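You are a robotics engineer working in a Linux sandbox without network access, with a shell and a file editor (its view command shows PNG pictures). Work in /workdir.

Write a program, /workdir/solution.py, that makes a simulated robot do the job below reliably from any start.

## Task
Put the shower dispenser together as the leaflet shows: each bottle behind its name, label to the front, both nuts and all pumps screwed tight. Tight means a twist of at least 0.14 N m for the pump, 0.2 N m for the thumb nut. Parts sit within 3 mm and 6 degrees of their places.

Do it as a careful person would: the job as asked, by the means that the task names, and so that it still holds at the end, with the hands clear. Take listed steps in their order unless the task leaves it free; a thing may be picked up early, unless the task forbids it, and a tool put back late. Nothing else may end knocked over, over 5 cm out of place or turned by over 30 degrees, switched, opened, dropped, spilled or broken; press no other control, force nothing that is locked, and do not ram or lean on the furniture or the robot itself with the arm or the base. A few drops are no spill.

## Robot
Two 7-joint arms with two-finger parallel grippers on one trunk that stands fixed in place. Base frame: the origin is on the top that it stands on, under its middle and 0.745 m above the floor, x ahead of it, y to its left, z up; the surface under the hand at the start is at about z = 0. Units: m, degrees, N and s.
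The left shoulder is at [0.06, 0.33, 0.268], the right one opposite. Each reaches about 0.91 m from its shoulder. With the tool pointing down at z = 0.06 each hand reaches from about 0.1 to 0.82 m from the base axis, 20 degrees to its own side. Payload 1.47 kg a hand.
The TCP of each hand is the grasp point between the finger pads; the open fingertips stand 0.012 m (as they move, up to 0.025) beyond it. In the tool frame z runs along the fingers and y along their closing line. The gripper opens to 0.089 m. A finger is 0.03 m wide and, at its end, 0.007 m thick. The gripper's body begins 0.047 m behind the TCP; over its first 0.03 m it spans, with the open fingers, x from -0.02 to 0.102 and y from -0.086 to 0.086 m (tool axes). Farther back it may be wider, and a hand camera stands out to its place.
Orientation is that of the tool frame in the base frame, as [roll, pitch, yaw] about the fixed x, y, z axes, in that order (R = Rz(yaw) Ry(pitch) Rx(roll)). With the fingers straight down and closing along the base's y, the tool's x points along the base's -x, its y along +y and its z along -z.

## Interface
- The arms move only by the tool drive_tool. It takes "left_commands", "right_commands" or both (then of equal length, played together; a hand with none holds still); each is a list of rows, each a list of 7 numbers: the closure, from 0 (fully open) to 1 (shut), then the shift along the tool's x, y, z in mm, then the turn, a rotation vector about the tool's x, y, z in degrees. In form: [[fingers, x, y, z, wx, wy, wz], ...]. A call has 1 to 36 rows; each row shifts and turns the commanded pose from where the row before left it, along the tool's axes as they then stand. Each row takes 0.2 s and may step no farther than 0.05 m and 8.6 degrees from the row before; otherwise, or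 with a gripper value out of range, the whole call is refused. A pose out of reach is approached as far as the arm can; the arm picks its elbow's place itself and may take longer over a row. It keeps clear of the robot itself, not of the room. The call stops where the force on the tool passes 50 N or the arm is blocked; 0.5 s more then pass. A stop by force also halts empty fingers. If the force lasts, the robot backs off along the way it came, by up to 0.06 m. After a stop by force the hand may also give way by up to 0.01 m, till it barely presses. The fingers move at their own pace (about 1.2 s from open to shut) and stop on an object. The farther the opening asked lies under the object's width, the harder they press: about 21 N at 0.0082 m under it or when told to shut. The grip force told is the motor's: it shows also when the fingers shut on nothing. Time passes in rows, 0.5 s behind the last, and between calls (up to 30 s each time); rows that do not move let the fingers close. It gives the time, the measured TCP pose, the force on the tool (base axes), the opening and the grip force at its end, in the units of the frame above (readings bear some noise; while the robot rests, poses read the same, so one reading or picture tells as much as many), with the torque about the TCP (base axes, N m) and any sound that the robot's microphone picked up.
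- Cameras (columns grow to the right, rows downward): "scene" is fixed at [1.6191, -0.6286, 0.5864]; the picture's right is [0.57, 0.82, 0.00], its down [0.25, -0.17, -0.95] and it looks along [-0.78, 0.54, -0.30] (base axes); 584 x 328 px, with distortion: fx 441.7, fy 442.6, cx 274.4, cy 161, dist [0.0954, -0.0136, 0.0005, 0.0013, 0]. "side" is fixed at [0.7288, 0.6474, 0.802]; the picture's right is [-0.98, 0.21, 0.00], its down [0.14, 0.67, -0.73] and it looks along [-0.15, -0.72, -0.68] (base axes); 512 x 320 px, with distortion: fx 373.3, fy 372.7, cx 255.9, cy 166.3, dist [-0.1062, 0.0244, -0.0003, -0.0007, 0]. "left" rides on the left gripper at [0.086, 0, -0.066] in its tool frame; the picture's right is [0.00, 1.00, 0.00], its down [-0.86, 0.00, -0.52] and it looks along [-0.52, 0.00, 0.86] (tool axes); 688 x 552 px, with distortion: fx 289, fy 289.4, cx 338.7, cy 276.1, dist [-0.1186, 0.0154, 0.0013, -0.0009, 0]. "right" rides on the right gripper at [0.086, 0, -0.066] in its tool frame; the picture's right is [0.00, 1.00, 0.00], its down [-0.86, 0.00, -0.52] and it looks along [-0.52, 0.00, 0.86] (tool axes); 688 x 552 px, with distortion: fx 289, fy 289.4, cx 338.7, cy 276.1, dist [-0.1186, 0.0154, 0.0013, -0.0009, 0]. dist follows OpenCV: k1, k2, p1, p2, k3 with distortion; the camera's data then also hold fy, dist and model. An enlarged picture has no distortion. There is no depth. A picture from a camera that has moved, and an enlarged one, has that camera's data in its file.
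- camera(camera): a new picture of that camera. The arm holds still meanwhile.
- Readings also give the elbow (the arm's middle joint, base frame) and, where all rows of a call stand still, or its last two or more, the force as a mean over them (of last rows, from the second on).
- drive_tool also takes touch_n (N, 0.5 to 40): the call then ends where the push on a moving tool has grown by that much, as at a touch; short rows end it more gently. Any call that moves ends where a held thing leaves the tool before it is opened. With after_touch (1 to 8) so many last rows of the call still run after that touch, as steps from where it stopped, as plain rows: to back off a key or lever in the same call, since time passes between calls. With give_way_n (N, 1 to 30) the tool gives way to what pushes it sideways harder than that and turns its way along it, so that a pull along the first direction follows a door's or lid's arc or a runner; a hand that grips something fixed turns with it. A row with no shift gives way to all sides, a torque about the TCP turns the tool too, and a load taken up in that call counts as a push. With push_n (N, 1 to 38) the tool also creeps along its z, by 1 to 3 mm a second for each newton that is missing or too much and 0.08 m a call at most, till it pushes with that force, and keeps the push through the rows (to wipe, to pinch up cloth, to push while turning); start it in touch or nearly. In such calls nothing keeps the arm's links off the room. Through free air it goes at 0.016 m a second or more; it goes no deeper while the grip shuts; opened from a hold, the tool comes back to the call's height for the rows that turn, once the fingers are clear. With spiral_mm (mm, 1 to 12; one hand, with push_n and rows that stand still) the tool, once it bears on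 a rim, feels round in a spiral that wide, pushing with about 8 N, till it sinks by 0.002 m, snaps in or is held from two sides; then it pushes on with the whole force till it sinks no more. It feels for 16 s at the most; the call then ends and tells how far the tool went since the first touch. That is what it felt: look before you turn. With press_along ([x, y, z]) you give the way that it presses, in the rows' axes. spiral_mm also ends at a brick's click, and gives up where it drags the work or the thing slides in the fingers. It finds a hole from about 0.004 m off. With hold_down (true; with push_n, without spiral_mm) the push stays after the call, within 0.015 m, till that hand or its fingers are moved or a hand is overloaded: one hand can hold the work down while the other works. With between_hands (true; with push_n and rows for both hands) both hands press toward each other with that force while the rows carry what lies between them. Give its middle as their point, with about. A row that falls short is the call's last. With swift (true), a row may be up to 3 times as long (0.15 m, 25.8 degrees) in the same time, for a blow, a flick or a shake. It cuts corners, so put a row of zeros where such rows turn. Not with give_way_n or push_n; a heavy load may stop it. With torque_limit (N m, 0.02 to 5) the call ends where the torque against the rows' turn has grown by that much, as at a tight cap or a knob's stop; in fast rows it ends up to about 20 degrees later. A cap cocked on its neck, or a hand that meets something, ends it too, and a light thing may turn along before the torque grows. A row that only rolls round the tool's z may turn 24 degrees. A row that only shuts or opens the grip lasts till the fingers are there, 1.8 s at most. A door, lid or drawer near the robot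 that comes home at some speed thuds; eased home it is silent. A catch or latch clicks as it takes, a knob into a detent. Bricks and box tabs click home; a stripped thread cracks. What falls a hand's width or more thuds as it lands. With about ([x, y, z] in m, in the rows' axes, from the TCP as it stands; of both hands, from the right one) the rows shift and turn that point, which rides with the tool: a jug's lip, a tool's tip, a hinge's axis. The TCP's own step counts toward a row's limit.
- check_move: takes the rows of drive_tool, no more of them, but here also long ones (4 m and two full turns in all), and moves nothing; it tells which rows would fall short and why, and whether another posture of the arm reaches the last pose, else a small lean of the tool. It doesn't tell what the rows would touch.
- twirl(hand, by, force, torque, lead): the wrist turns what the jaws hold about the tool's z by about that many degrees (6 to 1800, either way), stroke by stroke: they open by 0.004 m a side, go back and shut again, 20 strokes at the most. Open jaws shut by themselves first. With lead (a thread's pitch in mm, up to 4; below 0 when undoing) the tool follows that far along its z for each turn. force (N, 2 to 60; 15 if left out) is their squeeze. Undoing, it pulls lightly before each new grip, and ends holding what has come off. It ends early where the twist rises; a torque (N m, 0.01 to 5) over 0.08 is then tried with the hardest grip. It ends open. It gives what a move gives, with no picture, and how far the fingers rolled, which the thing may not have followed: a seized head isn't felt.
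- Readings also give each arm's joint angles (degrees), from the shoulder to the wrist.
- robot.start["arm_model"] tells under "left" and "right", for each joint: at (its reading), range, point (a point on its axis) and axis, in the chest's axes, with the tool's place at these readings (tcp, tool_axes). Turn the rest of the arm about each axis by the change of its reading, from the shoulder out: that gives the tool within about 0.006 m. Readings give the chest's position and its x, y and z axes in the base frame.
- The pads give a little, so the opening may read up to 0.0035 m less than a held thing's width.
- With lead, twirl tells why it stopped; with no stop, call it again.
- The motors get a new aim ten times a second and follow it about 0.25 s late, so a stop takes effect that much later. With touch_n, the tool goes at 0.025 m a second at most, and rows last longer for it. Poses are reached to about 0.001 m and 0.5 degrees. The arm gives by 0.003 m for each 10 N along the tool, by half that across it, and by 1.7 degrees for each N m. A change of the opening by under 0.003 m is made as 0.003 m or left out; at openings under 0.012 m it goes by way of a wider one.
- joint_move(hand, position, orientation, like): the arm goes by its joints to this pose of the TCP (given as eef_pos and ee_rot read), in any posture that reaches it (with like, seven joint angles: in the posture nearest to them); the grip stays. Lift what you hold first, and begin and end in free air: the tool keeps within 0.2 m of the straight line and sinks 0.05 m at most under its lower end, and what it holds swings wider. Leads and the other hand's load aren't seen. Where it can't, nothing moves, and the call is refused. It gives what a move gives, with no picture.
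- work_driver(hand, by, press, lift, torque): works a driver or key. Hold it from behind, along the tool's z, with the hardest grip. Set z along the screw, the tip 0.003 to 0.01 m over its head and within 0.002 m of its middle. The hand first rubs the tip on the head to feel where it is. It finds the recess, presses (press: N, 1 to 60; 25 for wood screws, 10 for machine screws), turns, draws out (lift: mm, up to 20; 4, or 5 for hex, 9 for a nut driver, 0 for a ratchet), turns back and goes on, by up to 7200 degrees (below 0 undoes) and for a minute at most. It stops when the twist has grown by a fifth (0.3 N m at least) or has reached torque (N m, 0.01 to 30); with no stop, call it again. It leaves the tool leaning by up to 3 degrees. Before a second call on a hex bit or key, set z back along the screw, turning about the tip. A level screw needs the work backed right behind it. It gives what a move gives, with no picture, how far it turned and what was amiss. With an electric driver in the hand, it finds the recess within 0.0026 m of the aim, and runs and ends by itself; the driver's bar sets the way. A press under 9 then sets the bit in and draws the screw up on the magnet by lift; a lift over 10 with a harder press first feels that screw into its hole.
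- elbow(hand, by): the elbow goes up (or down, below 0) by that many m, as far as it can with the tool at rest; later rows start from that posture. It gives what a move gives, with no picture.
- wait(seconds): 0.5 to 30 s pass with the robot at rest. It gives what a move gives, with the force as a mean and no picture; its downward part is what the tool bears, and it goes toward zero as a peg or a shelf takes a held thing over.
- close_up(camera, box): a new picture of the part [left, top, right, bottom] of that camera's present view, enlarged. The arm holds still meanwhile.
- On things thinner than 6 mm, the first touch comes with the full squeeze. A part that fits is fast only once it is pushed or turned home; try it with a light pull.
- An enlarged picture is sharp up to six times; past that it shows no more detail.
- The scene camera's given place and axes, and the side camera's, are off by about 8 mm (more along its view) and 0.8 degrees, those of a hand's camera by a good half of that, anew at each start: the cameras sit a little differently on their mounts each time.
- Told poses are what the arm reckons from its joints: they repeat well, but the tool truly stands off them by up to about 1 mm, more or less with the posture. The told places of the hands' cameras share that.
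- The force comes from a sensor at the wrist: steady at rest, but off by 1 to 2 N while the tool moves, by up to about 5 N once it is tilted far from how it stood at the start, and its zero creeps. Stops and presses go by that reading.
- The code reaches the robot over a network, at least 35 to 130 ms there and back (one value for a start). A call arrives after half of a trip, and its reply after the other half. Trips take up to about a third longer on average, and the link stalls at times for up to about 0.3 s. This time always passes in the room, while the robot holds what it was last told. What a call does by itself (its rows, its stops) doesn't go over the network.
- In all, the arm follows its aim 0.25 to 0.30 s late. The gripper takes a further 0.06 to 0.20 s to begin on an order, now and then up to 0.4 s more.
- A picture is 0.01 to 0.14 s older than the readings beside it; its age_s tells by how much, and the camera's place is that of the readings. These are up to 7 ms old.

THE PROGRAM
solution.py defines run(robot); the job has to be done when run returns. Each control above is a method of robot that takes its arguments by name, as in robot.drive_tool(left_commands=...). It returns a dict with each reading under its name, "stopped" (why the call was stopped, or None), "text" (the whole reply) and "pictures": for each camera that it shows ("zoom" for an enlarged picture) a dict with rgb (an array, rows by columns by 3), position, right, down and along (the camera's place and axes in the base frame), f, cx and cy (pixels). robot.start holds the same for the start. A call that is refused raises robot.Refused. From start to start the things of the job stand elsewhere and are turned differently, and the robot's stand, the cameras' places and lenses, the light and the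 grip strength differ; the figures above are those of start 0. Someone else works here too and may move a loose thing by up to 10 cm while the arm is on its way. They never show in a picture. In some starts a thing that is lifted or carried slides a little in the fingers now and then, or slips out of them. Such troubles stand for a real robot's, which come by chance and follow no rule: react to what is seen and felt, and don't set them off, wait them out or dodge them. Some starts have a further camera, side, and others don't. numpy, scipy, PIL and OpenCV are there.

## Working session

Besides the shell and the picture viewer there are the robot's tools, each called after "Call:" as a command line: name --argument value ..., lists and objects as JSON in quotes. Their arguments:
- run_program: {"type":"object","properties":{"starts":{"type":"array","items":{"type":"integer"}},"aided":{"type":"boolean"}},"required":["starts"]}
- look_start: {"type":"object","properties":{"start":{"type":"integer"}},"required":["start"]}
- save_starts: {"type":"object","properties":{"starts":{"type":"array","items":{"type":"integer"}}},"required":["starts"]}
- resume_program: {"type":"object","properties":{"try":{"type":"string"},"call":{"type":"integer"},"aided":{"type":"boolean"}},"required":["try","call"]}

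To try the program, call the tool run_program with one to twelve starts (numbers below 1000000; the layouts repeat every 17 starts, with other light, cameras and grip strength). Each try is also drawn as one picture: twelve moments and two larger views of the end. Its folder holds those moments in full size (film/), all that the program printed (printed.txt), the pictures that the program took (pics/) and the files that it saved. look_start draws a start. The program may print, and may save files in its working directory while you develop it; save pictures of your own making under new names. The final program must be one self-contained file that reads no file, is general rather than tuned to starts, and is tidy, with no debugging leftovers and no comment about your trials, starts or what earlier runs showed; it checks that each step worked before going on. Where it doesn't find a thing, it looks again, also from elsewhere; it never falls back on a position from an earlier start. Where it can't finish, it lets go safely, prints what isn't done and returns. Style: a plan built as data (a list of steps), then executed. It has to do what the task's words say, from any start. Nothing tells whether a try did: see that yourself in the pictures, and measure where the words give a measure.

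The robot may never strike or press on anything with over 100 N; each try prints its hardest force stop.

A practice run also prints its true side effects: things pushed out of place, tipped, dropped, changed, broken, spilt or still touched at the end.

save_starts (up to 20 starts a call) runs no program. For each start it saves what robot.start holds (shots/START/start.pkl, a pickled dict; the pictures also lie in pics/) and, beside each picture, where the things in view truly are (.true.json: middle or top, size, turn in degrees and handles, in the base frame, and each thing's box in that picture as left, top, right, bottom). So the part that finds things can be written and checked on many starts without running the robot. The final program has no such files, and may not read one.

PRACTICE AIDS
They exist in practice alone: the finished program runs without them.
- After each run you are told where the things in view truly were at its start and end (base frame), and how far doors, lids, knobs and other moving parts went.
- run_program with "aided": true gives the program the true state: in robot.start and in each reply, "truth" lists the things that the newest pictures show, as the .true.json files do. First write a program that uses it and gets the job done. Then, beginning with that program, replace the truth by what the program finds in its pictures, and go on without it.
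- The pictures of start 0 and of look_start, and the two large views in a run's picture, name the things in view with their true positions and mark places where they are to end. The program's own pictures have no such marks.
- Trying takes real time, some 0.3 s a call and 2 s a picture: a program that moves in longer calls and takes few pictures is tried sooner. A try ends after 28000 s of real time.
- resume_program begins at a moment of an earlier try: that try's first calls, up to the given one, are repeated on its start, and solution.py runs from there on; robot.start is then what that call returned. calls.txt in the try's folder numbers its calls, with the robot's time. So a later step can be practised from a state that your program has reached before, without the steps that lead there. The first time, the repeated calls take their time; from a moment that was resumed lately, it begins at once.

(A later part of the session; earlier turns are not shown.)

Call:
run_program --starts '[7,8,9,10,11,12,13,14,16,17,18,19]' --aided true

```text
start 7: the program ran to its end; ended at 257 s after 164 calls; force stops 0; side effects: none; picture: runs/019_start7/film.png
truly, at the start (base frame, m): shampoo bottle middle [0.56, -0.238, 0.075], turned 96.0 degrees; shower gel bottle middle [0.47, -0.18, 0.075], turned 82.0 degrees; hand soap bottle middle [0.635, -0.255, 0.075], turned 107.0 degrees; locking bar middle [0.655, 0.02, 0.024], turned 90.0 degrees; pump middle [0.635, 0.297, 0.091], turned -180.0 degrees; pump middle [0.56, 0.297, 0.091], turned -180.0 degrees; pump middle [0.485, 0.297, 0.091], turned -180.0 degrees; thumb nut middle [0.65, 0.21, 0.017], turned 90.0 degrees; thumb nut middle [0.57, 0.21, 0.017], turned 90.0 degrees; shower dispenser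 leaflet middle [0.204, 0.009, 0.133], turned 92.0 degrees; dispenser holder middle [0.515, 0.02, 0.077], turned 90.0 degrees; beige work board middle [0.56, 0.02, 0.061], turned 90.0 degrees
truly, at the end (base frame, m): shampoo bottle middle [0.514, -0.05, 0.087], turned 90.0 degrees; shower gel bottle middle [0.515, 0.02, 0.087], turned 89.0 degrees; hand soap bottle middle [0.515, 0.09, 0.087], turned 90.0 degrees; locking bar middle [0.514, 0.021, 0.129], turned 90.0 degrees; pump middle [0.522, 0.09, 0.116], turned 84.0 degrees; pump middle [0.522, 0.019, 0.116], turned 84.0 degrees; pump middle [0.521, -0.051, 0.116], turned 84.0 degrees; thumb nut middle [0.515, 0.142, 0.146], turned 113.0 degrees; thumb nut middle [0.514, -0.102, 0.146], turned 136.0 degrees
[164] real time 289 cpu 3

start 8: the program ran to its end; ended at 68 s after 43 calls; force stops 0; side effects: none; picture: runs/019_start8/film.png
truly, at the start (base frame, m): shampoo bottle middle [0.56, -0.288, 0.075], turned 96.0 degrees; shower gel bottle middle [0.47, -0.23, 0.075], turned 82.0 degrees; hand soap bottle middle [0.655, -0.363, 0.075], turned -168.0 degrees; locking bar middle [0.655, -0.03, 0.024], turned 90.0 degrees; pump middle [0.635, 0.247, 0.091], turned -180.0 degrees; pump middle [0.56, 0.247, 0.091], turned -180.0 degrees; pump middle [0.485, 0.247, 0.091], turned -180.0 degrees; thumb nut middle [0.65, 0.16, 0.017], turned 90.0 degrees; thumb nut middle [0.57, 0.16, 0.017], turned 90.0 degrees; shower dispenser leaflet middle [0.218, 0.013, 0.133], turned 94.0 degrees; dispenser holder middle [0.515, -0.03, 0.077], turned 90.0 degrees; red t-shirt middle [0.54, 0.786, 0.028], its own corners (two of the hem, then the upper outer ends) [[0.603, 0.768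, 0.002], [0.574, 0.855, 0.002], [0.544, 0.882, 0.001], [0.584, 0.704, 0.001]], the middle of its top edge [0.44, 0.807, 0.002], 20% lying open; beige work board middle [0.56, -0.03, 0.061], turned 90.0 degrees
truly, at the end (base frame, m): shampoo bottle middle [0.515, -0.1, 0.087], turned 90.0 degrees; shower gel bottle middle [0.473, -0.277, 0.034], turned 174.0 degrees; hand soap bottle middle [0.655, -0.363, 0.075], turned -168.0 degrees; locking bar middle [0.655, -0.03, 0.024], turned 90.0 degrees; pump middle [0.635, 0.247, 0.091], turned -180.0 degrees; pump middle [0.56, 0.247, 0.091], turned -180.0 degrees; pump middle [0.485, 0.247, 0.091], turned -180.0 degrees; thumb nut middle [0.65, 0.16, 0.017], turned 90.0 degrees; thumb nut middle [0.57, 0.16, 0.017], turned 90.0 degrees; dispenser holder middle [0.515, -0.03, 0.077], turned 90.0 degrees; beige work board middle [0.56, -0.03, 0.061], turned 90.0 degrees; shower dispenser leaflet middle [0.218, 0.013, 0.133], turned 94.0 degrees
[42] stand the shower gel bottle behind its name: the right hand did not arrive: stopped in row 11 (right hand): the held thing left the tool; the commanded pose is now the measured one
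[43] NOT DONE: stand the shower gel bottle behind its name; stand the hand soap bottle behind its name; lay the bar over the necks; fit thumb nut 1; fit thumb nut 2; fit pump 1; fit pump 2; fit pump 3; look the work over and clear the hands
[43] real time 67 cpu 1

start 9: the program ran to its end; ended at 254 s after 156 calls; force stops 0; side effects: none; picture: runs/019_start9/film.png
truly, at the start (base frame, m): shampoo bottle middle [0.51, -0.238, 0.075], turned 96.0 degrees; shower gel bottle middle [0.42, -0.18, 0.075], turned 82.0 degrees; hand soap bottle middle [0.6, -0.296, 0.075], turned 94.0 degrees; locking bar middle [0.605, 0.02, 0.024], turned 90.0 degrees; pump middle [0.585, 0.297, 0.091], turned -180.0 degrees; pump middle [0.51, 0.297, 0.091], turned -180.0 degrees; pump middle [0.435, 0.297, 0.091], turned -180.0 degrees; thumb nut middle [0.6, 0.21, 0.017], turned 90.0 degrees; thumb nut middle [0.52, 0.21, 0.017], turned 90.0 degrees; shower dispenser leaflet middle [0.197, 0.035, 0.133], turned 94.0 degrees; dispenser holder middle [0.465, 0.02, 0.077], turned 90.0 degrees; beige work board middle [0.51, 0.02, 0.061], turned 90.0 degrees
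truly, at the end (base frame, m): shampoo bottle middle [0.465, -0.049, 0.087], turned 90.0 degrees; shower gel bottle middle [0.465, 0.02, 0.087], turned 90.0 degrees; hand soap bottle middle [0.466, 0.09, 0.087], turned 90.0 degrees; locking bar middle [0.464, 0.02, 0.129], turned 90.0 degrees; pump middle [0.473, 0.089, 0.116], turned 84.0 degrees; pump middle [0.472, 0.019, 0.116], turned 84.0 degrees; pump middle [0.473, -0.05, 0.116], turned 84.0 degrees; thumb nut middle [0.465, 0.142, 0.146], turned 110.0 degrees; thumb nut middle [0.465, -0.102, 0.146], turned 133.0 degrees
[141]    held pump 3 [-1.1  0.3  5.4] -0.2 tilt 2
[156] real time 291 cpu 3

start 10: the program ran to its end; ended at 244 s after 158 calls; force stops 0; side effects: none; picture: runs/019_start10/film.png
truly, at the start (base frame, m): shampoo bottle middle [0.517, -0.303, 0.075], turned -30.0 degrees; shower gel bottle middle [0.42, -0.23, 0.075], turned 82.0 degrees; hand soap bottle middle [0.614, -0.325, 0.075], turned -132.0 degrees; locking bar middle [0.605, -0.03, 0.024], turned 90.0 degrees; pump middle [0.585, 0.247, 0.091], turned -180.0 degrees; pump middle [0.51, 0.247, 0.091], turned -180.0 degrees; pump middle [0.435, 0.247, 0.091], turned -180.0 degrees; thumb nut middle [0.597, 0.179, 0.017], turned 99.0 degrees; thumb nut middle [0.538, 0.163, 0.017], turned 162.0 degrees; shower dispenser leaflet middle [0.193, 0.028, 0.133], turned 82.0 degrees; dispenser holder middle [0.465, -0.03, 0.077], turned 90.0 degrees; beige work board middle [0.51, -0.03, 0.061], turned 90.0 degrees
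truly, at the end (base frame, m): shampoo bottle middle [0.465, -0.101, 0.087], turned 90.0 degrees; shower gel bottle middle [0.466, -0.031, 0.087], turned 90.0 degrees; hand soap bottle middle [0.465, 0.041, 0.087], turned 90.0 degrees; locking bar middle [0.465, -0.03, 0.129], turned 90.0 degrees; pump middle [0.472, 0.04, 0.116], turned 84.0 degrees; pump middle [0.473, -0.031, 0.116], turned 84.0 degrees; pump middle [0.472, -0.101, 0.116], turned 84.0 degrees; thumb nut middle [0.465, 0.092, 0.146], turned 120.0 degrees; thumb nut middle [0.465, -0.152, 0.146], turned -96.0 degrees
[109]    held pump 1 [-0.5  0.4  4.4] 0.0 tilt 1
[158] real time 280 cpu 3

start 11: the program ran to its end; ended at 256 s after 161 calls; force stops 0; side effects: none; picture: runs/019_start11/film.png
truly, at the start (base frame, m): shampoo bottle middle [0.542, -0.249, 0.075], turned 98.0 degrees; shower gel bottle middle [0.47, -0.18, 0.075], turned 82.0 degrees; hand soap bottle middle [0.666, -0.307, 0.075], turned 111.0 degrees; locking bar middle [0.655, 0.02, 0.024], turned 90.0 degrees; pump middle [0.635, 0.297, 0.091], turned -180.0 degrees; pump middle [0.56, 0.297, 0.091], turned -180.0 degrees; pump middle [0.485, 0.297, 0.091], turned -180.0 degrees; thumb nut middle [0.65, 0.21, 0.017], turned 90.0 degrees; thumb nut middle [0.57, 0.21, 0.017], turned 90.0 degrees; shower dispenser leaflet middle [0.259, 0.072, 0.133], turned 99.0 degrees; dispenser holder middle [0.515, 0.02, 0.077], turned 90.0 degrees; beige work board middle [0.56, 0.02, 0.061], turned 90.0 degrees
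truly, at the end (base frame, m): shampoo bottle middle [0.516, -0.05, 0.087], turned 90.0 degrees; shower gel bottle middle [0.515, 0.019, 0.087], turned 90.0 degrees; hand soap bottle middle [0.516, 0.09, 0.087], turned 90.0 degrees; locking bar middle [0.516, 0.021, 0.129], turned 90.0 degrees; pump middle [0.523, 0.09, 0.116], turned 85.0 degrees; pump middle [0.523, 0.019, 0.116], turned 84.0 degrees; pump middle [0.523, -0.051, 0.116], turned 84.0 degrees; thumb nut middle [0.515, 0.142, 0.146], turned 113.0 degrees; thumb nut middle [0.515, -0.102, 0.146], turned 137.0 degrees
[130]    held pump 2 [-0.3  1.   5.3] -0.2 tilt 2
[161] real time 283 cpu 3

start 12: the program ran to its end; ended at 197 s after 111 calls; force stops 0; side effects: none; picture: runs/019_start12/film.png
truly, at the start (base frame, m): shampoo bottle middle [0.281, -0.181, 0.075], turned 78.0 degrees; shower gel bottle middle [0.243, -0.052, 0.075], turned 43.0 degrees; hand soap bottle middle [0.286, -0.28, 0.075], turned 49.0 degrees; locking bar middle [0.513, -0.06, 0.024], turned 45.0 degrees; pump middle [0.695, 0.15, 0.091], turned 135.0 degrees; pump middle [0.642, 0.203, 0.091], turned 135.0 degrees; pump middle [0.588, 0.256, 0.091], turned 135.0 degrees; thumb nut middle [0.643, 0.078, 0.017], turned 45.0 degrees; thumb nut middle [0.587, 0.134, 0.017], turned 45.0 degrees; shower dispenser leaflet middle [0.305, 0.327, 0.133], turned 42.0 degrees; dispenser holder middle [0.414, 0.039, 0.077], turned 45.0 degrees; beige work board middle [0.445, 0.007, 0.061], turned 45.0 degrees
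truly, at the end (base frame, m): shampoo bottle middle [0.365, -0.01, 0.087], turned 45.0 degrees; shower gel bottle middle [0.413, 0.039, 0.087], turned 46.0 degrees; hand soap bottle middle [0.463, 0.089, 0.087], turned 45.0 degrees; locking bar middle [0.414, 0.039, 0.129], turned 45.0 degrees; pump middle [0.695, 0.15, 0.091], turned 135.0 degrees; pump middle [0.642, 0.203, 0.091], turned 135.0 degrees; pump middle [0.589, 0.256, 0.091], turned 135.0 degrees; thumb nut middle [0.642, 0.077, 0.017], turned 45.0 degrees; thumb nut middle [0.327, -0.047, 0.146], turned 125.0 degrees; beige work board middle [0.445, 0.007, 0.061], turned 45.0 degrees; dispenser holder middle [0.413, 0.039, 0.077], turned 45.0 degrees; shower dispenser leaflet middle [0.323, 0.321, 0.133], turned 44.0 degrees
[48]    held shower gel bottle [ 0.1 -0.6 -6.6] 0.2 tilt 0
[109] fit thumb nut 2: the left hand did not arrive: stopped in row 4 (left hand): the held thing left the tool; the commanded pose is now the measured one
[111] NOT DONE: fit thumb nut 2; fit pump 1; fit pump 2; fit pump 3; look the work over and clear the hands
[111] real time 224 cpu 2

start 13: the program ran to its end; ended at 219 s after 125 calls; force stops 0; side effects: none; picture: runs/019_start13/film.png
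truly, at the start (base frame, m): shampoo bottle middle [0.56, -0.288, 0.075], turned 96.0 degrees; shower gel bottle middle [0.47, -0.23, 0.075], turned 82.0 degrees; hand soap bottle middle [0.645, -0.315, 0.075], turned -92.0 degrees; locking bar middle [0.655, -0.03, 0.024], turned 90.0 degrees; pump middle [0.635, 0.247, 0.091], turned -180.0 degrees; pump middle [0.56, 0.247, 0.091], turned -180.0 degrees; pump middle [0.485, 0.247, 0.091], turned -180.0 degrees; thumb nut middle [0.658, 0.16, 0.017], turned 86.0 degrees; thumb nut middle [0.57, 0.16, 0.017], turned 90.0 degrees; red t-shirt middle [0.54, 0.786, 0.028], its own corners (two of the hem, then the upper outer ends) [[0.603, 0.768, 0.002], [0.574, 0.855, 0.002], [0.544, 0.882, 0.001], [0.584, 0.704, 0.001]], the middle of its top edge [0.44, 0.807, 0.002], 20% lying open; shower dispenser leaflet middle [0.238, 0.081, 0.133], turned 83.0 degrees; dispenser holder middle [0.515, -0.03, 0.077], turned 90.0 degrees
truly, at the end (base frame, m): shampoo bottle middle [0.514, -0.101, 0.087], turned 90.0 degrees; shower gel bottle middle [0.515, -0.029, 0.087], turned 90.0 degrees; hand soap bottle middle [0.514, 0.04, 0.087], turned 90.0 degrees; locking bar middle [0.515, -0.031, 0.129], turned 90.0 degrees; pump middle [0.635, 0.247, 0.091], turned -180.0 degrees; pump middle [0.56, 0.247, 0.091], turned -180.0 degrees; pump middle [0.522, -0.101, 0.116], turned 84.0 degrees; thumb nut middle [0.515, 0.092, 0.146], turned 3.0 degrees; thumb nut middle [0.515, -0.152, 0.146], turned -159.0 degrees; dispenser holder middle [0.515, -0.03, 0.077], turned 90.0 degrees; beige work board middle [0.56, -0.03, 0.061], turned 90.0 degrees; shower dispenser leaflet middle [0.238, 0.081, 0.133], turned 83.0 degrees
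[124] fit pump 1: the left hand did not arrive: it falls short
[125] NOT DONE: fit pump 1; fit pump 2; fit pump 3; look the work over and clear the hands
[125] real time 257 cpu 2

start 14: the program ran to its end; ended at 258 s after 162 calls; force stops 0; side effects: none; picture: runs/019_start14/film.png
truly, at the start (base frame, m): shampoo bottle middle [0.56, -0.288, 0.075], turned 96.0 degrees; shower gel bottle middle [0.47, -0.23, 0.075], turned 82.0 degrees; hand soap bottle middle [0.65, -0.346, 0.075], turned 94.0 degrees; locking bar middle [0.655, -0.03, 0.024], turned 90.0 degrees; pump middle [0.635, 0.247, 0.091], turned -180.0 degrees; pump middle [0.56, 0.247, 0.091], turned -180.0 degrees; pump middle [0.485, 0.247, 0.091], turned -180.0 degrees; thumb nut middle [0.65, 0.16, 0.017], turned 90.0 degrees; thumb nut middle [0.569, 0.142, 0.017], turned 69.0 degrees; dispenser holder middle [0.515, -0.03, 0.077], turned 90.0 degrees; shower dispenser leaflet middle [0.226, 0.042, 0.133], turned 95.0 degrees; beige work board middle [0.56, -0.03, 0.061], turned 90.0 degrees
truly, at the end (base frame, m): shampoo bottle middle [0.516, -0.1, 0.087], turned 90.0 degrees; shower gel bottle middle [0.516, -0.031, 0.087], turned 90.0 degrees; hand soap bottle middle [0.516, 0.041, 0.087], turned 90.0 degrees; locking bar middle [0.516, -0.029, 0.129], turned 90.0 degrees; pump middle [0.523, 0.04, 0.116], turned 84.0 degrees; pump middle [0.523, -0.031, 0.116], turned 84.0 degrees; pump middle [0.523, -0.101, 0.116], turned 83.0 degrees; thumb nut middle [0.515, 0.092, 0.146], turned 107.0 degrees; thumb nut middle [0.515, -0.152, 0.146], turned 81.0 degrees
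[162] real time 296 cpu 3

start 16: the program ran to its end; ended at 245 s after 161 calls; force stops 0; side effects: none; picture: runs/019_start16/film.png
truly, at the start (base frame, m): shampoo bottle middle [0.56, -0.338, 0.075], turned 96.0 degrees; shower gel bottle middle [0.47, -0.28, 0.075], turned 82.0 degrees; hand soap bottle middle [0.647, -0.358, 0.075], turned 171.0 degrees; locking bar middle [0.655, -0.08, 0.024], turned 90.0 degrees; pump middle [0.635, 0.197, 0.091], turned -180.0 degrees; pump middle [0.56, 0.197, 0.091], turned -180.0 degrees; pump middle [0.485, 0.197, 0.091], turned -180.0 degrees; thumb nut middle [0.642, 0.092, 0.017], turned -142.0 degrees; thumb nut middle [0.572, 0.091, 0.017], turned 90.0 degrees; shower dispenser leaflet middle [0.229, -0.043, 0.133], turned 86.0 degrees; dispenser holder middle [0.515, -0.08, 0.077], turned 90.0 degrees; beige work board middle [0.56, -0.08, 0.061], turned 90.0 degrees
truly, at the end (base frame, m): shampoo bottle middle [0.516, -0.15, 0.087], turned 90.0 degrees; shower gel bottle middle [0.516, -0.08, 0.087], turned 90.0 degrees; hand soap bottle middle [0.516, -0.01, 0.087], turned 90.0 degrees; locking bar middle [0.516, -0.08, 0.129], turned 90.0 degrees; pump middle [0.523, -0.01, 0.116], turned 84.0 degrees; pump middle [0.523, -0.081, 0.116], turned 84.0 degrees; pump middle [0.523, -0.151, 0.116], turned 84.0 degrees; thumb nut middle [0.515, 0.042, 0.146], turned -139.0 degrees; thumb nut middle [0.515, -0.202, 0.146], turned 106.0 degrees
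[161] real time 275 cpu 3

start 17: the program ran to its end; ended at 256 s after 158 calls; force stops 0; side effects: none; picture: runs/019_start17/film.png
truly, at the start (base frame, m): shampoo bottle middle [0.56, -0.288, 0.075], turned 96.0 degrees; shower gel bottle middle [0.47, -0.23, 0.075], turned 82.0 degrees; hand soap bottle middle [0.642, -0.324, 0.075], turned 167.0 degrees; locking bar middle [0.655, -0.03, 0.024], turned 90.0 degrees; pump middle [0.635, 0.247, 0.091], turned -180.0 degrees; pump middle [0.56, 0.247, 0.091], turned -180.0 degrees; pump middle [0.485, 0.247, 0.091], turned -180.0 degrees; thumb nut middle [0.65, 0.16, 0.017], turned 90.0 degrees; thumb nut middle [0.57, 0.16, 0.017], turned 90.0 degrees; shower dispenser leaflet middle [0.235, 0.001, 0.133], turned 105.0 degrees; dispenser holder middle [0.515, -0.03, 0.077], turned 90.0 degrees; beige work board middle [0.56, -0.03, 0.061], turned 90.0 degrees
truly, at the end (base frame, m): shampoo bottle middle [0.515, -0.1, 0.087], turned 90.0 degrees; shower gel bottle middle [0.515, -0.029, 0.087], turned 90.0 degrees; hand soap bottle middle [0.514, 0.04, 0.087], turned 90.0 degrees; locking bar middle [0.516, -0.03, 0.129], turned 90.0 degrees; pump middle [0.522, 0.04, 0.116], turned 84.0 degrees; pump middle [0.522, -0.03, 0.116], turned 84.0 degrees; pump middle [0.522, -0.101, 0.116], turned 84.0 degrees; thumb nut middle [0.515, 0.092, 0.146], turned 107.0 degrees; thumb nut middle [0.515, -0.152, 0.146], turned -159.0 degrees
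[138]    hover pump 3 [0.635, 0.248, 0.091] -180.0 0 moved 1.0
[158] real time 292 cpu 3

start 18: the program ran to its end; ended at 67 s after 43 calls; force stops 0; side effects: none; picture: runs/019_start18/film.png
truly, at the start (base frame, m): shampoo bottle middle [0.56, -0.188, 0.075], turned 96.0 degrees; shower gel bottle middle [0.47, -0.13, 0.075], turned 82.0 degrees; hand soap bottle middle [0.65, -0.246, 0.075], turned 94.0 degrees; locking bar middle [0.655, 0.07, 0.024], turned 90.0 degrees; pump middle [0.635, 0.347, 0.091], turned -180.0 degrees; pump middle [0.56, 0.347, 0.091], turned -180.0 degrees; pump middle [0.485, 0.347, 0.091], turned -180.0 degrees; thumb nut middle [0.631, 0.269, 0.017], turned -164.0 degrees; thumb nut middle [0.553, 0.275, 0.017], turned -91.0 degrees; shower dispenser leaflet middle [0.271, 0.178, 0.133], turned 98.0 degrees; dispenser holder middle [0.515, 0.07, 0.077], turned 90.0 degrees; beige work board middle [0.56, 0.07, 0.061], turned 90.0 degrees
truly, at the end (base frame, m): shampoo bottle middle [0.516, 0.0, 0.087], turned 90.0 degrees; shower gel bottle middle [0.469, -0.131, 0.075], turned 82.0 degrees; hand soap bottle middle [0.65, -0.246, 0.075], turned 94.0 degrees; locking bar middle [0.655, 0.07, 0.024], turned 90.0 degrees; pump middle [0.635, 0.347, 0.091], turned -180.0 degrees; pump middle [0.56, 0.347, 0.091], turned -180.0 degrees; pump middle [0.485, 0.347, 0.091], turned -180.0 degrees; thumb nut middle [0.631, 0.269, 0.017], turned -164.0 degrees; thumb nut middle [0.553, 0.275, 0.017], turned -91.0 degrees; dispenser holder middle [0.515, 0.07, 0.077], turned 90.0 degrees; beige work board middle [0.56, 0.07, 0.061], turned 90.0 degrees; shower dispenser leaflet middle [0.271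, 0.178, 0.133], turned 98.0 degrees
[41] stand the shower gel bottle behind its name: the right hand did not arrive: stopped in row 4 (right hand): the held thing left the tool; the commanded pose is now the measured one
[43] NOT DONE: stand the shower gel bottle behind its name; stand the hand soap bottle behind its name; lay the bar over the necks; fit thumb nut 1; fit thumb nut 2; fit pump 1; fit pump 2; fit pump 3; look the work over and clear the hands
[43] real time 65 cpu 1

start 19: the program ran to its end; ended at 67 s after 43 calls; force stops 0; side effects: none; picture: runs/019_start19/film.png
truly, at the start (base frame, m): shampoo bottle middle [0.576, -0.176, 0.075], turned 31.0 degrees; shower gel bottle middle [0.47, -0.13, 0.075], turned 82.0 degrees; hand soap bottle middle [0.666, -0.239, 0.075], turned -76.0 degrees; locking bar middle [0.655, 0.07, 0.024], turned 90.0 degrees; pump middle [0.635, 0.347, 0.091], turned -180.0 degrees; pump middle [0.56, 0.347, 0.091], turned -180.0 degrees; pump middle [0.485, 0.347, 0.091], turned -180.0 degrees; thumb nut middle [0.65, 0.26, 0.017], turned 90.0 degrees; thumb nut middle [0.578, 0.267, 0.017], turned 37.0 degrees; shower dispenser leaflet middle [0.233, 0.099, 0.133], turned 89.0 degrees; dispenser holder middle [0.515, 0.07, 0.077], turned 90.0 degrees; beige work board middle [0.56, 0.07, 0.061], turned 90.0 degrees
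truly, at the end (base frame, m): shampoo bottle middle [0.514, 0.0, 0.087], turned 90.0 degrees; shower gel bottle middle [0.469, -0.131, 0.075], turned 82.0 degrees; hand soap bottle middle [0.666, -0.239, 0.075], turned -76.0 degrees; locking bar middle [0.655, 0.07, 0.024], turned 90.0 degrees; pump middle [0.635, 0.347, 0.091], turned -180.0 degrees; pump middle [0.56, 0.347, 0.091], turned -180.0 degrees; pump middle [0.485, 0.347, 0.091], turned -180.0 degrees; thumb nut middle [0.65, 0.26, 0.017], turned 90.0 degrees; thumb nut middle [0.578, 0.267, 0.017], turned 37.0 degrees; dispenser holder middle [0.515, 0.07, 0.077], turned 90.0 degrees; beige work board middle [0.56, 0.07, 0.061], turned 90.0 degrees; shower dispenser leaflet middle [0.233, 0.099, 0.133], turned 89.0 degrees
[41] stand the shower gel bottle behind its name: the right hand did not arrive: stopped in row 4 (right hand): the held thing left the tool; the commanded pose is now the measured one
[43] NOT DONE: stand the shower gel bottle behind its name; stand the hand soap bottle behind its name; lay the bar over the necks; fit thumb nut 1; fit thumb nut 2; fit pump 1; fit pump 2; fit pump 3; look the work over and clear the hands
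[43] real time 65 cpu 1
```

```bash
cd /workdir; ls; ls src runs; wc -l src/* dev_*
```

```text
ba0.py
c004.npy
dd.py
dev_exp1.py
dev_log.py
dev_noscrew.py
dev_truth_bench.py
fk.py
lg.sh
lib0.py
lib1.py
m1.py
m2.py
m3.py
mock.py
mont.py
off.py
pics
runs
shots
solution.py
src
start0
truth_tab.py
v
runs:
002_start0
003_start0
004_start0
005_start0
006_start0
007_start0
008_start0
009_start0
010_start0
011_start0
012_start0
013_start0
014_start1
015_start1
015_start6
016_start1
016_start6
017_start1
017_start15
017_start2
017_start3
017_start4
017_start5
018_start1
019_start10
019_start11
019_start12
019_start13
019_start14
019_start16
019_start17
019_start18
019_start19
019_start7
019_start8
019_start9

src:
a_base.py
b_arm.py
c_space.py
f_hands.py
g_job.py
  100 src/a_base.py
  169 src/b_arm.py
   79 src/c_space.py
  173 src/f_hands.py
  168 src/g_job.py
   21 dev_exp1.py
   44 dev_log.py
    1 dev_noscrew.py
   97 dev_truth_bench.py
  852 total
```

```bash
cd /workdir; cat src/a_base.py src/b_arm.py src/c_space.py
```

```text
"""Assemble the shower dispenser: three bottles, the locking bar, two thumb nuts, three pumps.

Poses are 4x4 matrices in the base frame. A part's frame has its origin under the middle of its
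foot, z up and x toward its front (name plates, label, nozzle). Lengths in m, angles in degrees.
"""
from dataclasses import dataclass, field
from itertools import combinations, product

import cv2
import numpy as np
from scipy.optimize import least_squares
from scipy.spatial.transform import Rotation

# ---------------------------------------------------------------- dimensions of the kit

BASE_HALF, BASE_TOP = (0.045, 0.140), 0.012
POCKET_YS, POCKET_HALF, POCKET_TOP = (-0.07, 0.0, 0.07), 0.031, 0.037
POST_YS, POST_RADIUS, POST_TOP, STUD_TOP = (-0.122, 0.122), 0.007, 0.117, 0.136
BOTTLE_HALF, BOTTLE_SHOULDER, BOTTLE_TOP = 0.025, 0.105, 0.131
NECK_RADIUS, MOUTH_RADIUS = 0.012, 0.0095
BAR_HALF, BAR_THICK, BAR_REST = (0.022, 0.137), 0.006, 0.012
NUT_RADIUS, NUT_HEIGHT = 0.0125, 0.016
COLLAR_RADIUS, COLLAR_HEIGHT, HEAD_RADIUS, PUMP_TOP = 0.0162, 0.016, 0.0115, 0.040
NOZZLE_REACH, TUBE_LENGTH, RACK_TOP = 0.032, 0.100, 0.112

# ---------------------------------------------------------------- the robot

FULL_OPENING = 0.0888
SHOULDER = {"left": np.array([0.06, 0.33, 0.268]), "right": np.array([0.06, -0.33, 0.268])}
WRIST_RANGE = 150
UP = np.array([0.0, 0.0, 1.0])
DOWN = np.diag([1.0, -1.0, -1.0, 1.0])


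class Setback(Exception):
    """A step did not work out this time; it may be tried again."""


def wrap(angle):
    return (angle + 180) % 360 - 180


def norm(vector):
    return float(np.linalg.norm(vector))


def pose(position=(0, 0, 0), turn=(0, 0, 0)):
    """Pose from a position and a rotation vector."""
    out = np.eye(4)
    out[:3, :3] = cv2.Rodrigues(np.radians(np.array(turn, float)))[0]
    out[:3, 3] = position
    return out


def upright(position, yaw):
    return pose(position, (0, 0, yaw))


def raised(frame, height):
    return pose(UP * height) @ frame


def inverse(frame):
    return np.linalg.inv(frame)


def apply(frame, points):
    return np.asarray(points, float) @ frame[:3, :3].T + frame[:3, 3]


def turn_of(frame):
    return Rotation.from_matrix(frame[:3, :3]).as_rotvec(degrees=True)


def heading(frame):
    """Turn about the vertical that is left when the tilt is taken out."""
    return float(np.degrees(np.arctan2(frame[1, 0] - frame[0, 1], frame[0, 0] + frame[1, 1])))


def tilt(frame):
    return float(np.degrees(np.arccos(np.clip(frame[2, 2], -1, 1))))


def tool_pose(position, yaw, lean=(0, 0, 0)):
    """Fingers down, the camera toward yaw, then leant about the tool's own axes."""
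    return upright(position, yaw) @ DOWN @ pose(turn=lean)


def tool_yaw(tool):
    return heading(tool @ DOWN)


def tool_lean(tool):
    return turn_of(inverse(tool_pose((0, 0, 0), tool_yaw(tool))) @ tool)


def fingertip_reach(opening):
    """How far the fingertips stand beyond the TCP; the linkage swings on an arc."""
    return -0.0308 + np.sqrt(0.055 ** 2 - ((opening - 0.018) / 2) ** 2)


# ---------------------------------------------------------------- moving

class Link:
    """The connection to the robot, with its latest readings."""

    def __init__(self, robot):
        self.robot = robot
        self.state = dict(robot.start)

    def act(self, control, **arguments):
        try:
            reply = getattr(self.robot, control)(**arguments)
        except self.robot.Refused as refusal:
            raise Setback(f"{control} was refused: {refusal}") from None
        self.state.update(reply)
        return reply


class Arm:
    def __init__(self, link, name):
        self.link, self.name = link, name
        self.side = 1 if name == "left" else -1
        self.closure = 0.0
        self.aim = self.tool
        self.mount = np.zeros(6)

    def read(self, key):
        return np.array(self.link.state[f"{self.name}_{key}"], float)

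    @property
    def tool(self):
        turn = Rotation.from_euler("xyz", self.read("ee_rot"), degrees=True)
        return pose(self.read("eef_pos"), turn.as_rotvec(degrees=True))

    @property
    def position(self):
        return self.read("eef_pos")

    @property
    def opening(self):
        return float(self.read("opening"))

    def azimuth(self, position):
        """The tool's yaw at which the last joint is in the middle of its range."""
        offset = np.asarray(position) - SHOULDER[self.name]
        return float(np.degrees(np.arctan2(offset[1], offset[0])))

    def wrist_turn(self, tool):
        return wrap(tool_yaw(tool) - self.azimuth(tool[:3, 3]))

    @property
    def yaw(self):
        """The aimed yaw, counted on past a half turn as the last joint counts it."""
        rough = self.azimuth(self.position) + self.side * self.read("joint angles")[6]
        return rough + wrap(tool_yaw(self.aim) - rough)

    def spare_reach(self, tool):
        axis = tool[:3, 2]
        flange = tool[:3, 3] - 0.247 * axis - SHOULDER[self.name]
        along = flange @ axis
        across = norm(flange - along * axis) - 0.076
        return min(0.640 - np.hypot(along, across), across - 0.10)

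    def reaches(self, tool):
        return self.spare_reach(tool) > 0 and abs(self.wrist_turn(tool)) <= WRIST_RANGE

    def run(self, control, **arguments):
        """Call a control that leaves the aim where the tool is."""
        reply = self.link.act(control, **arguments)
        self.aim = self.tool
        return reply

    def drive(self, rows, **options):
        """Play rows of [shift in m, turn]; returns why they were stopped, or None."""
        for first in range(0, len(rows), 36):
            part = np.array(rows[first:first + 36], float)
            commands = [[self.closure, *(row[:3] * 1000).tolist(), *row[3:].tolist()] for row in part]
            aim = self.aim
            stopped = self.run("drive_tool", **{f"{self.name}_commands": commands}, **options)["stopped"]
            if stopped:
                return stopped
            for row in part:
                aim = aim @ pose(row[:3], row[3:])
            # The readings scatter about the aim, so they correct it only in part.
            slip = inverse(self.aim) @ aim
            if norm(slip[:3, 3]) < 0.002 and norm(turn_of(slip)) < 1:
                self.aim = self.aim @ pose(0.7 * slip[:3, 3], 0.7 * turn_of(slip))
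        return None

    def detour(self, first, last):
        """A waypoint that keeps a wide swing from passing close to the shoulder."""
        ends = [tool[:2, 3] - SHOULDER[self.name][:2] for tool in (first, last)]
        middle = (ends[0] + ends[1]) / 2
        radius = min(map(norm, ends))
        if norm(middle) > min(radius, 0.33) - 0.01:
            return []
        spot = np.r_[SHOULDER[self.name][:2] + middle * radius / norm(middle), first[2, 3]]
        turn = (self.wrist_turn(first) + self.wrist_turn(last)) / 2
        return [tool_pose(spot, self.azimuth(spot) + turn, (tool_lean(first) + tool_lean(last)) / 2)]

    def within_reach(self, tool):
        """The pose, drawn in toward the shoulder as far as the arm needs."""
        inward = upright((0, 0, 0), self.azimuth(tool[:3, 3]))[:3, 0] * -0.01
        for _ in range(15):
            if self.spare_reach(tool) > 0.003 or norm(tool[:2, 3] - SHOULDER[self.name][:2]) < 0.4:
                break
            tool = pose(inward) @ tool
        return tool

    def sweep(self, targets, start, speed=0.1, spin=60, yaw=None):
        """Poses a row apart along straight legs; the wrist takes the way round that its range allows."""
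        poses, here, yaw_here = [], start, self.yaw
        for target in targets:
            yaw_there = self.azimuth(target[:3, 3]) + self.wrist_turn(target) if yaw is None else yaw
            if abs(wrap(yaw_there - yaw_here)) < 20 and abs(self.wrist_turn(target)) > WRIST_RANGE:
                yaw_there = yaw_here + wrap(yaw_there - yaw_here)
            before = np.r_[here[:3, 3], yaw_here, tool_lean(here)]
            change = np.r_[target[:3, 3], yaw_there, tool_lean(target)] - before
            angle = abs(change[3]) + norm(change[4:])
            count = int(np.ceil(max(norm(change[:3]) / speed, angle / spin) / 0.2 - 1e-4))
            weights = np.r_[0.5, np.ones(count - 1), 0.5] if count > 1 else np.ones(count)
            for share in np.cumsum(weights) / weights.sum():
                values = before + share * change
                poses.append(tool_pose(values[:3], values[3], values[4:]))
            here, yaw_here = target, yaw_there
        return poses

    def rows_through(self, targets, speed, spin, yaw=None):
        poses = [self.aim, *self.sweep(targets, self.aim, speed, spin, yaw)]
        steps = [inverse(here) @ there for here, there in zip(poses, poses[1:])]
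        return [np.r_[step[:3, 3], turn_of(step)] for step in steps]

    def move(self, *targets, speed=0.2, yaw=None, brisk=False):
        """Move through free air and make sure of arriving."""
        rows = self.rows_through(targets, speed, 90 if brisk else 42, yaw)
        stopped = self.drive(rows + [np.zeros(6)] * (2 if brisk else 1), **({"swift": True} if brisk else {}))
        if not stopped and not self.stands_at(targets[-1]):
            stopped = self.drive([np.zeros(6)] * 3)
        if stopped or not self.stands_at(targets[-1]):
            raise Setback(f"the {self.name} hand did not arrive: {stopped or 'it falls short'}")

    def stands_at(self, target):
        miss = inverse(target) @ self.tool
        return norm(miss[:3, 3]) < 0.003 and norm(turn_of(miss)) < 2

    def approach(self, target, touch, speed=0.025):
        """Move slowly until something is touched; tells whether it was."""
        return self.drive(self.rows_through([target], speed, 20), touch_n=touch) is not None

    def set_opening(self, opening):
        """Have the fingers go to this opening during the next move."""
        self.closure = float(np.clip(1 - opening / FULL_OPENING, 0, 1))

    def grip(self, opening=0.0):
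        self.set_opening(opening)
        self.drive([np.zeros(6)])

    def straighten(self):
        """Bring a strayed elbow back up over the line from the shoulder to the hand."""
        joints = self.read("joint angles")
        if abs(joints[2]) < 25:
            return
        if self.position[2] < 0.27:
            self.move(self.within_reach(raised(self.aim, 0.27 - self.position[2])))
        like = [-self.side * self.azimuth(self.position), 10, 0, 90, 0, 80,
                self.side * (self.yaw - self.azimuth(self.position))]
        self.run("joint_move", hand=self.name, position=self.position.tolist(),
                 orientation=self.read("ee_rot").tolist(), like=[float(angle) for angle in like])

# ---------------------------------------------------------------- free space

def block(low, high, spacing=0.01):
    """Points over the faces of a box."""
    axes = [np.linspace(a, b, max(2, int(np.ceil(abs(b - a) / spacing)) + 1)) for a, b in zip(low, high)]
    points = np.array(list(product(*axes)))
    return points[(np.isclose(points, low) | np.isclose(points, high)).any(axis=1)]


def ring(radius, z, count=24):
    angle = np.linspace(0, 2 * np.pi, count, endpoint=False)
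    return np.c_[radius * np.cos(angle), radius * np.sin(angle), np.full(count, z)]


def hand_points(opening):
    """The outline of the hand in the tool frame."""
    inner, tip = opening / 2, fingertip_reach(opening)
    knuckle = np.array([0, np.interp(opening, [0, 0.045, 0.089], [0.055, 0.071, 0.087]),
                        np.interp(opening, [0, 0.045, 0.089], [-0.041, -0.047, -0.069])])
    links = np.linspace([0, inner + 0.016, tip - 0.042], knuckle, 6)
    finger = np.vstack([block((-0.016, inner, tip - 0.04), (0.016, inner + 0.007, tip)),
                        block((-0.010, inner + 0.007, tip - 0.04), (0.010, inner + 0.013, tip - 0.01)),
                        links + (0.008, 0, 0), links - (0.008, 0, 0)])
    round_slice = np.sign(ring(1, 0, 32)) * np.abs(ring(1, 0, 32)) ** 0.6
    body = [round_slice * (np.interp(z, [-0.145, -0.047], [0.036, 0.024]), 0.051, 0) + (0, 0, z)
            for z in np.linspace(-0.145, -0.047, 8)]
    return np.vstack([finger, finger * (1, -1, 1), *body,
                      block((-0.02, -0.04, -0.048), (0.02, 0.04, -0.047)),
                      block((-0.056, -0.018, -0.119), (-0.033, 0.018, -0.081), 0.013),
                      block((0.074, -0.014, -0.097), (0.109, 0.014, -0.062), 0.013),
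                      np.linspace((0.036, 0, -0.118), (0.08, 0, -0.087), 6),
                      ring(0.052, -0.16), ring(0.05, -0.20), ring(0.06, -0.24)])


class Box:
    def __init__(self, frame, low, high):
        low, high = np.array(low, float), np.array(high, float)
        middle = frame @ pose((low + high) / 2)
        self.into, self.half = inverse(middle), (high - low) / 2
        extent = np.abs(middle[:3, :3]) @ self.half
        self.low, self.high = middle[:3, 3] - extent, middle[:3, 3] + extent

    def distance(self, points):
        beyond = np.abs(apply(self.into, points)) - self.half
        return np.linalg.norm(np.maximum(beyond, 0), axis=1) + np.minimum(beyond.max(axis=1), 0)


def clearance(points, boxes, enough=0.02):
    """The least distance from the points to the boxes, below zero where one is inside."""
    low, high = points.min(axis=0) - enough, points.max(axis=0) + enough
    near = [box for box in boxes if (box.low < high).all() and (box.high > low).all()]
    return min([enough] + [float(box.distance(points).min()) for box in near])


SOLIDS = {
    "bottle": [((-BOTTLE_HALF, -BOTTLE_HALF, 0), (BOTTLE_HALF, BOTTLE_HALF, BOTTLE_SHOULDER)),
               ((-NECK_RADIUS, -NECK_RADIUS, BOTTLE_SHOULDER), (NECK_RADIUS, NECK_RADIUS, BOTTLE_TOP))],
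    "bar": [((-BAR_HALF[0], -BAR_HALF[1], 0), (BAR_HALF[0], BAR_HALF[1], BAR_THICK))],
    "nut": [((-0.011, -0.011, 0), (0.011, 0.011, NUT_HEIGHT))],
    "pump": [((-0.015, -0.015, 0), (0.015, 0.015, COLLAR_HEIGHT)),
             ((-0.011, -0.011, COLLAR_HEIGHT), (0.011, 0.011, PUMP_TOP)),
             ((0, -0.004, 0.032), (NOZZLE_REACH, 0.004, 0.038)),
             ((-0.003, -0.003, -TUBE_LENGTH), (0.003, 0.003, 0))],
    "holder": [((-BASE_HALF[0], -BASE_HALF[1], 0), (BASE_HALF[0], BASE_HALF[1], BASE_TOP)),
               ((-POCKET_HALF, -0.101, 0), (POCKET_HALF, 0.101, POCKET_TOP)),
               *[((-POST_RADIUS, y - POST_RADIUS, 0), (POST_RADIUS, y + POST_RADIUS, POST_TOP)) for y in POST_YS],
               *[((-0.003, y - 0.003, 0), (0.003, y + 0.003, STUD_TOP)) for y in POST_YS]],
    "rack": [((-0.021, -0.118, 0), (0.021, 0.118, RACK_TOP))],
}


def solids(kind, frame):
    return [Box(frame, low, high) for low, high in SOLIDS[kind]]



def outline(kind):
    return np.vstack([block(low, high, 0.015) for low, high in SOLIDS[kind]])
```

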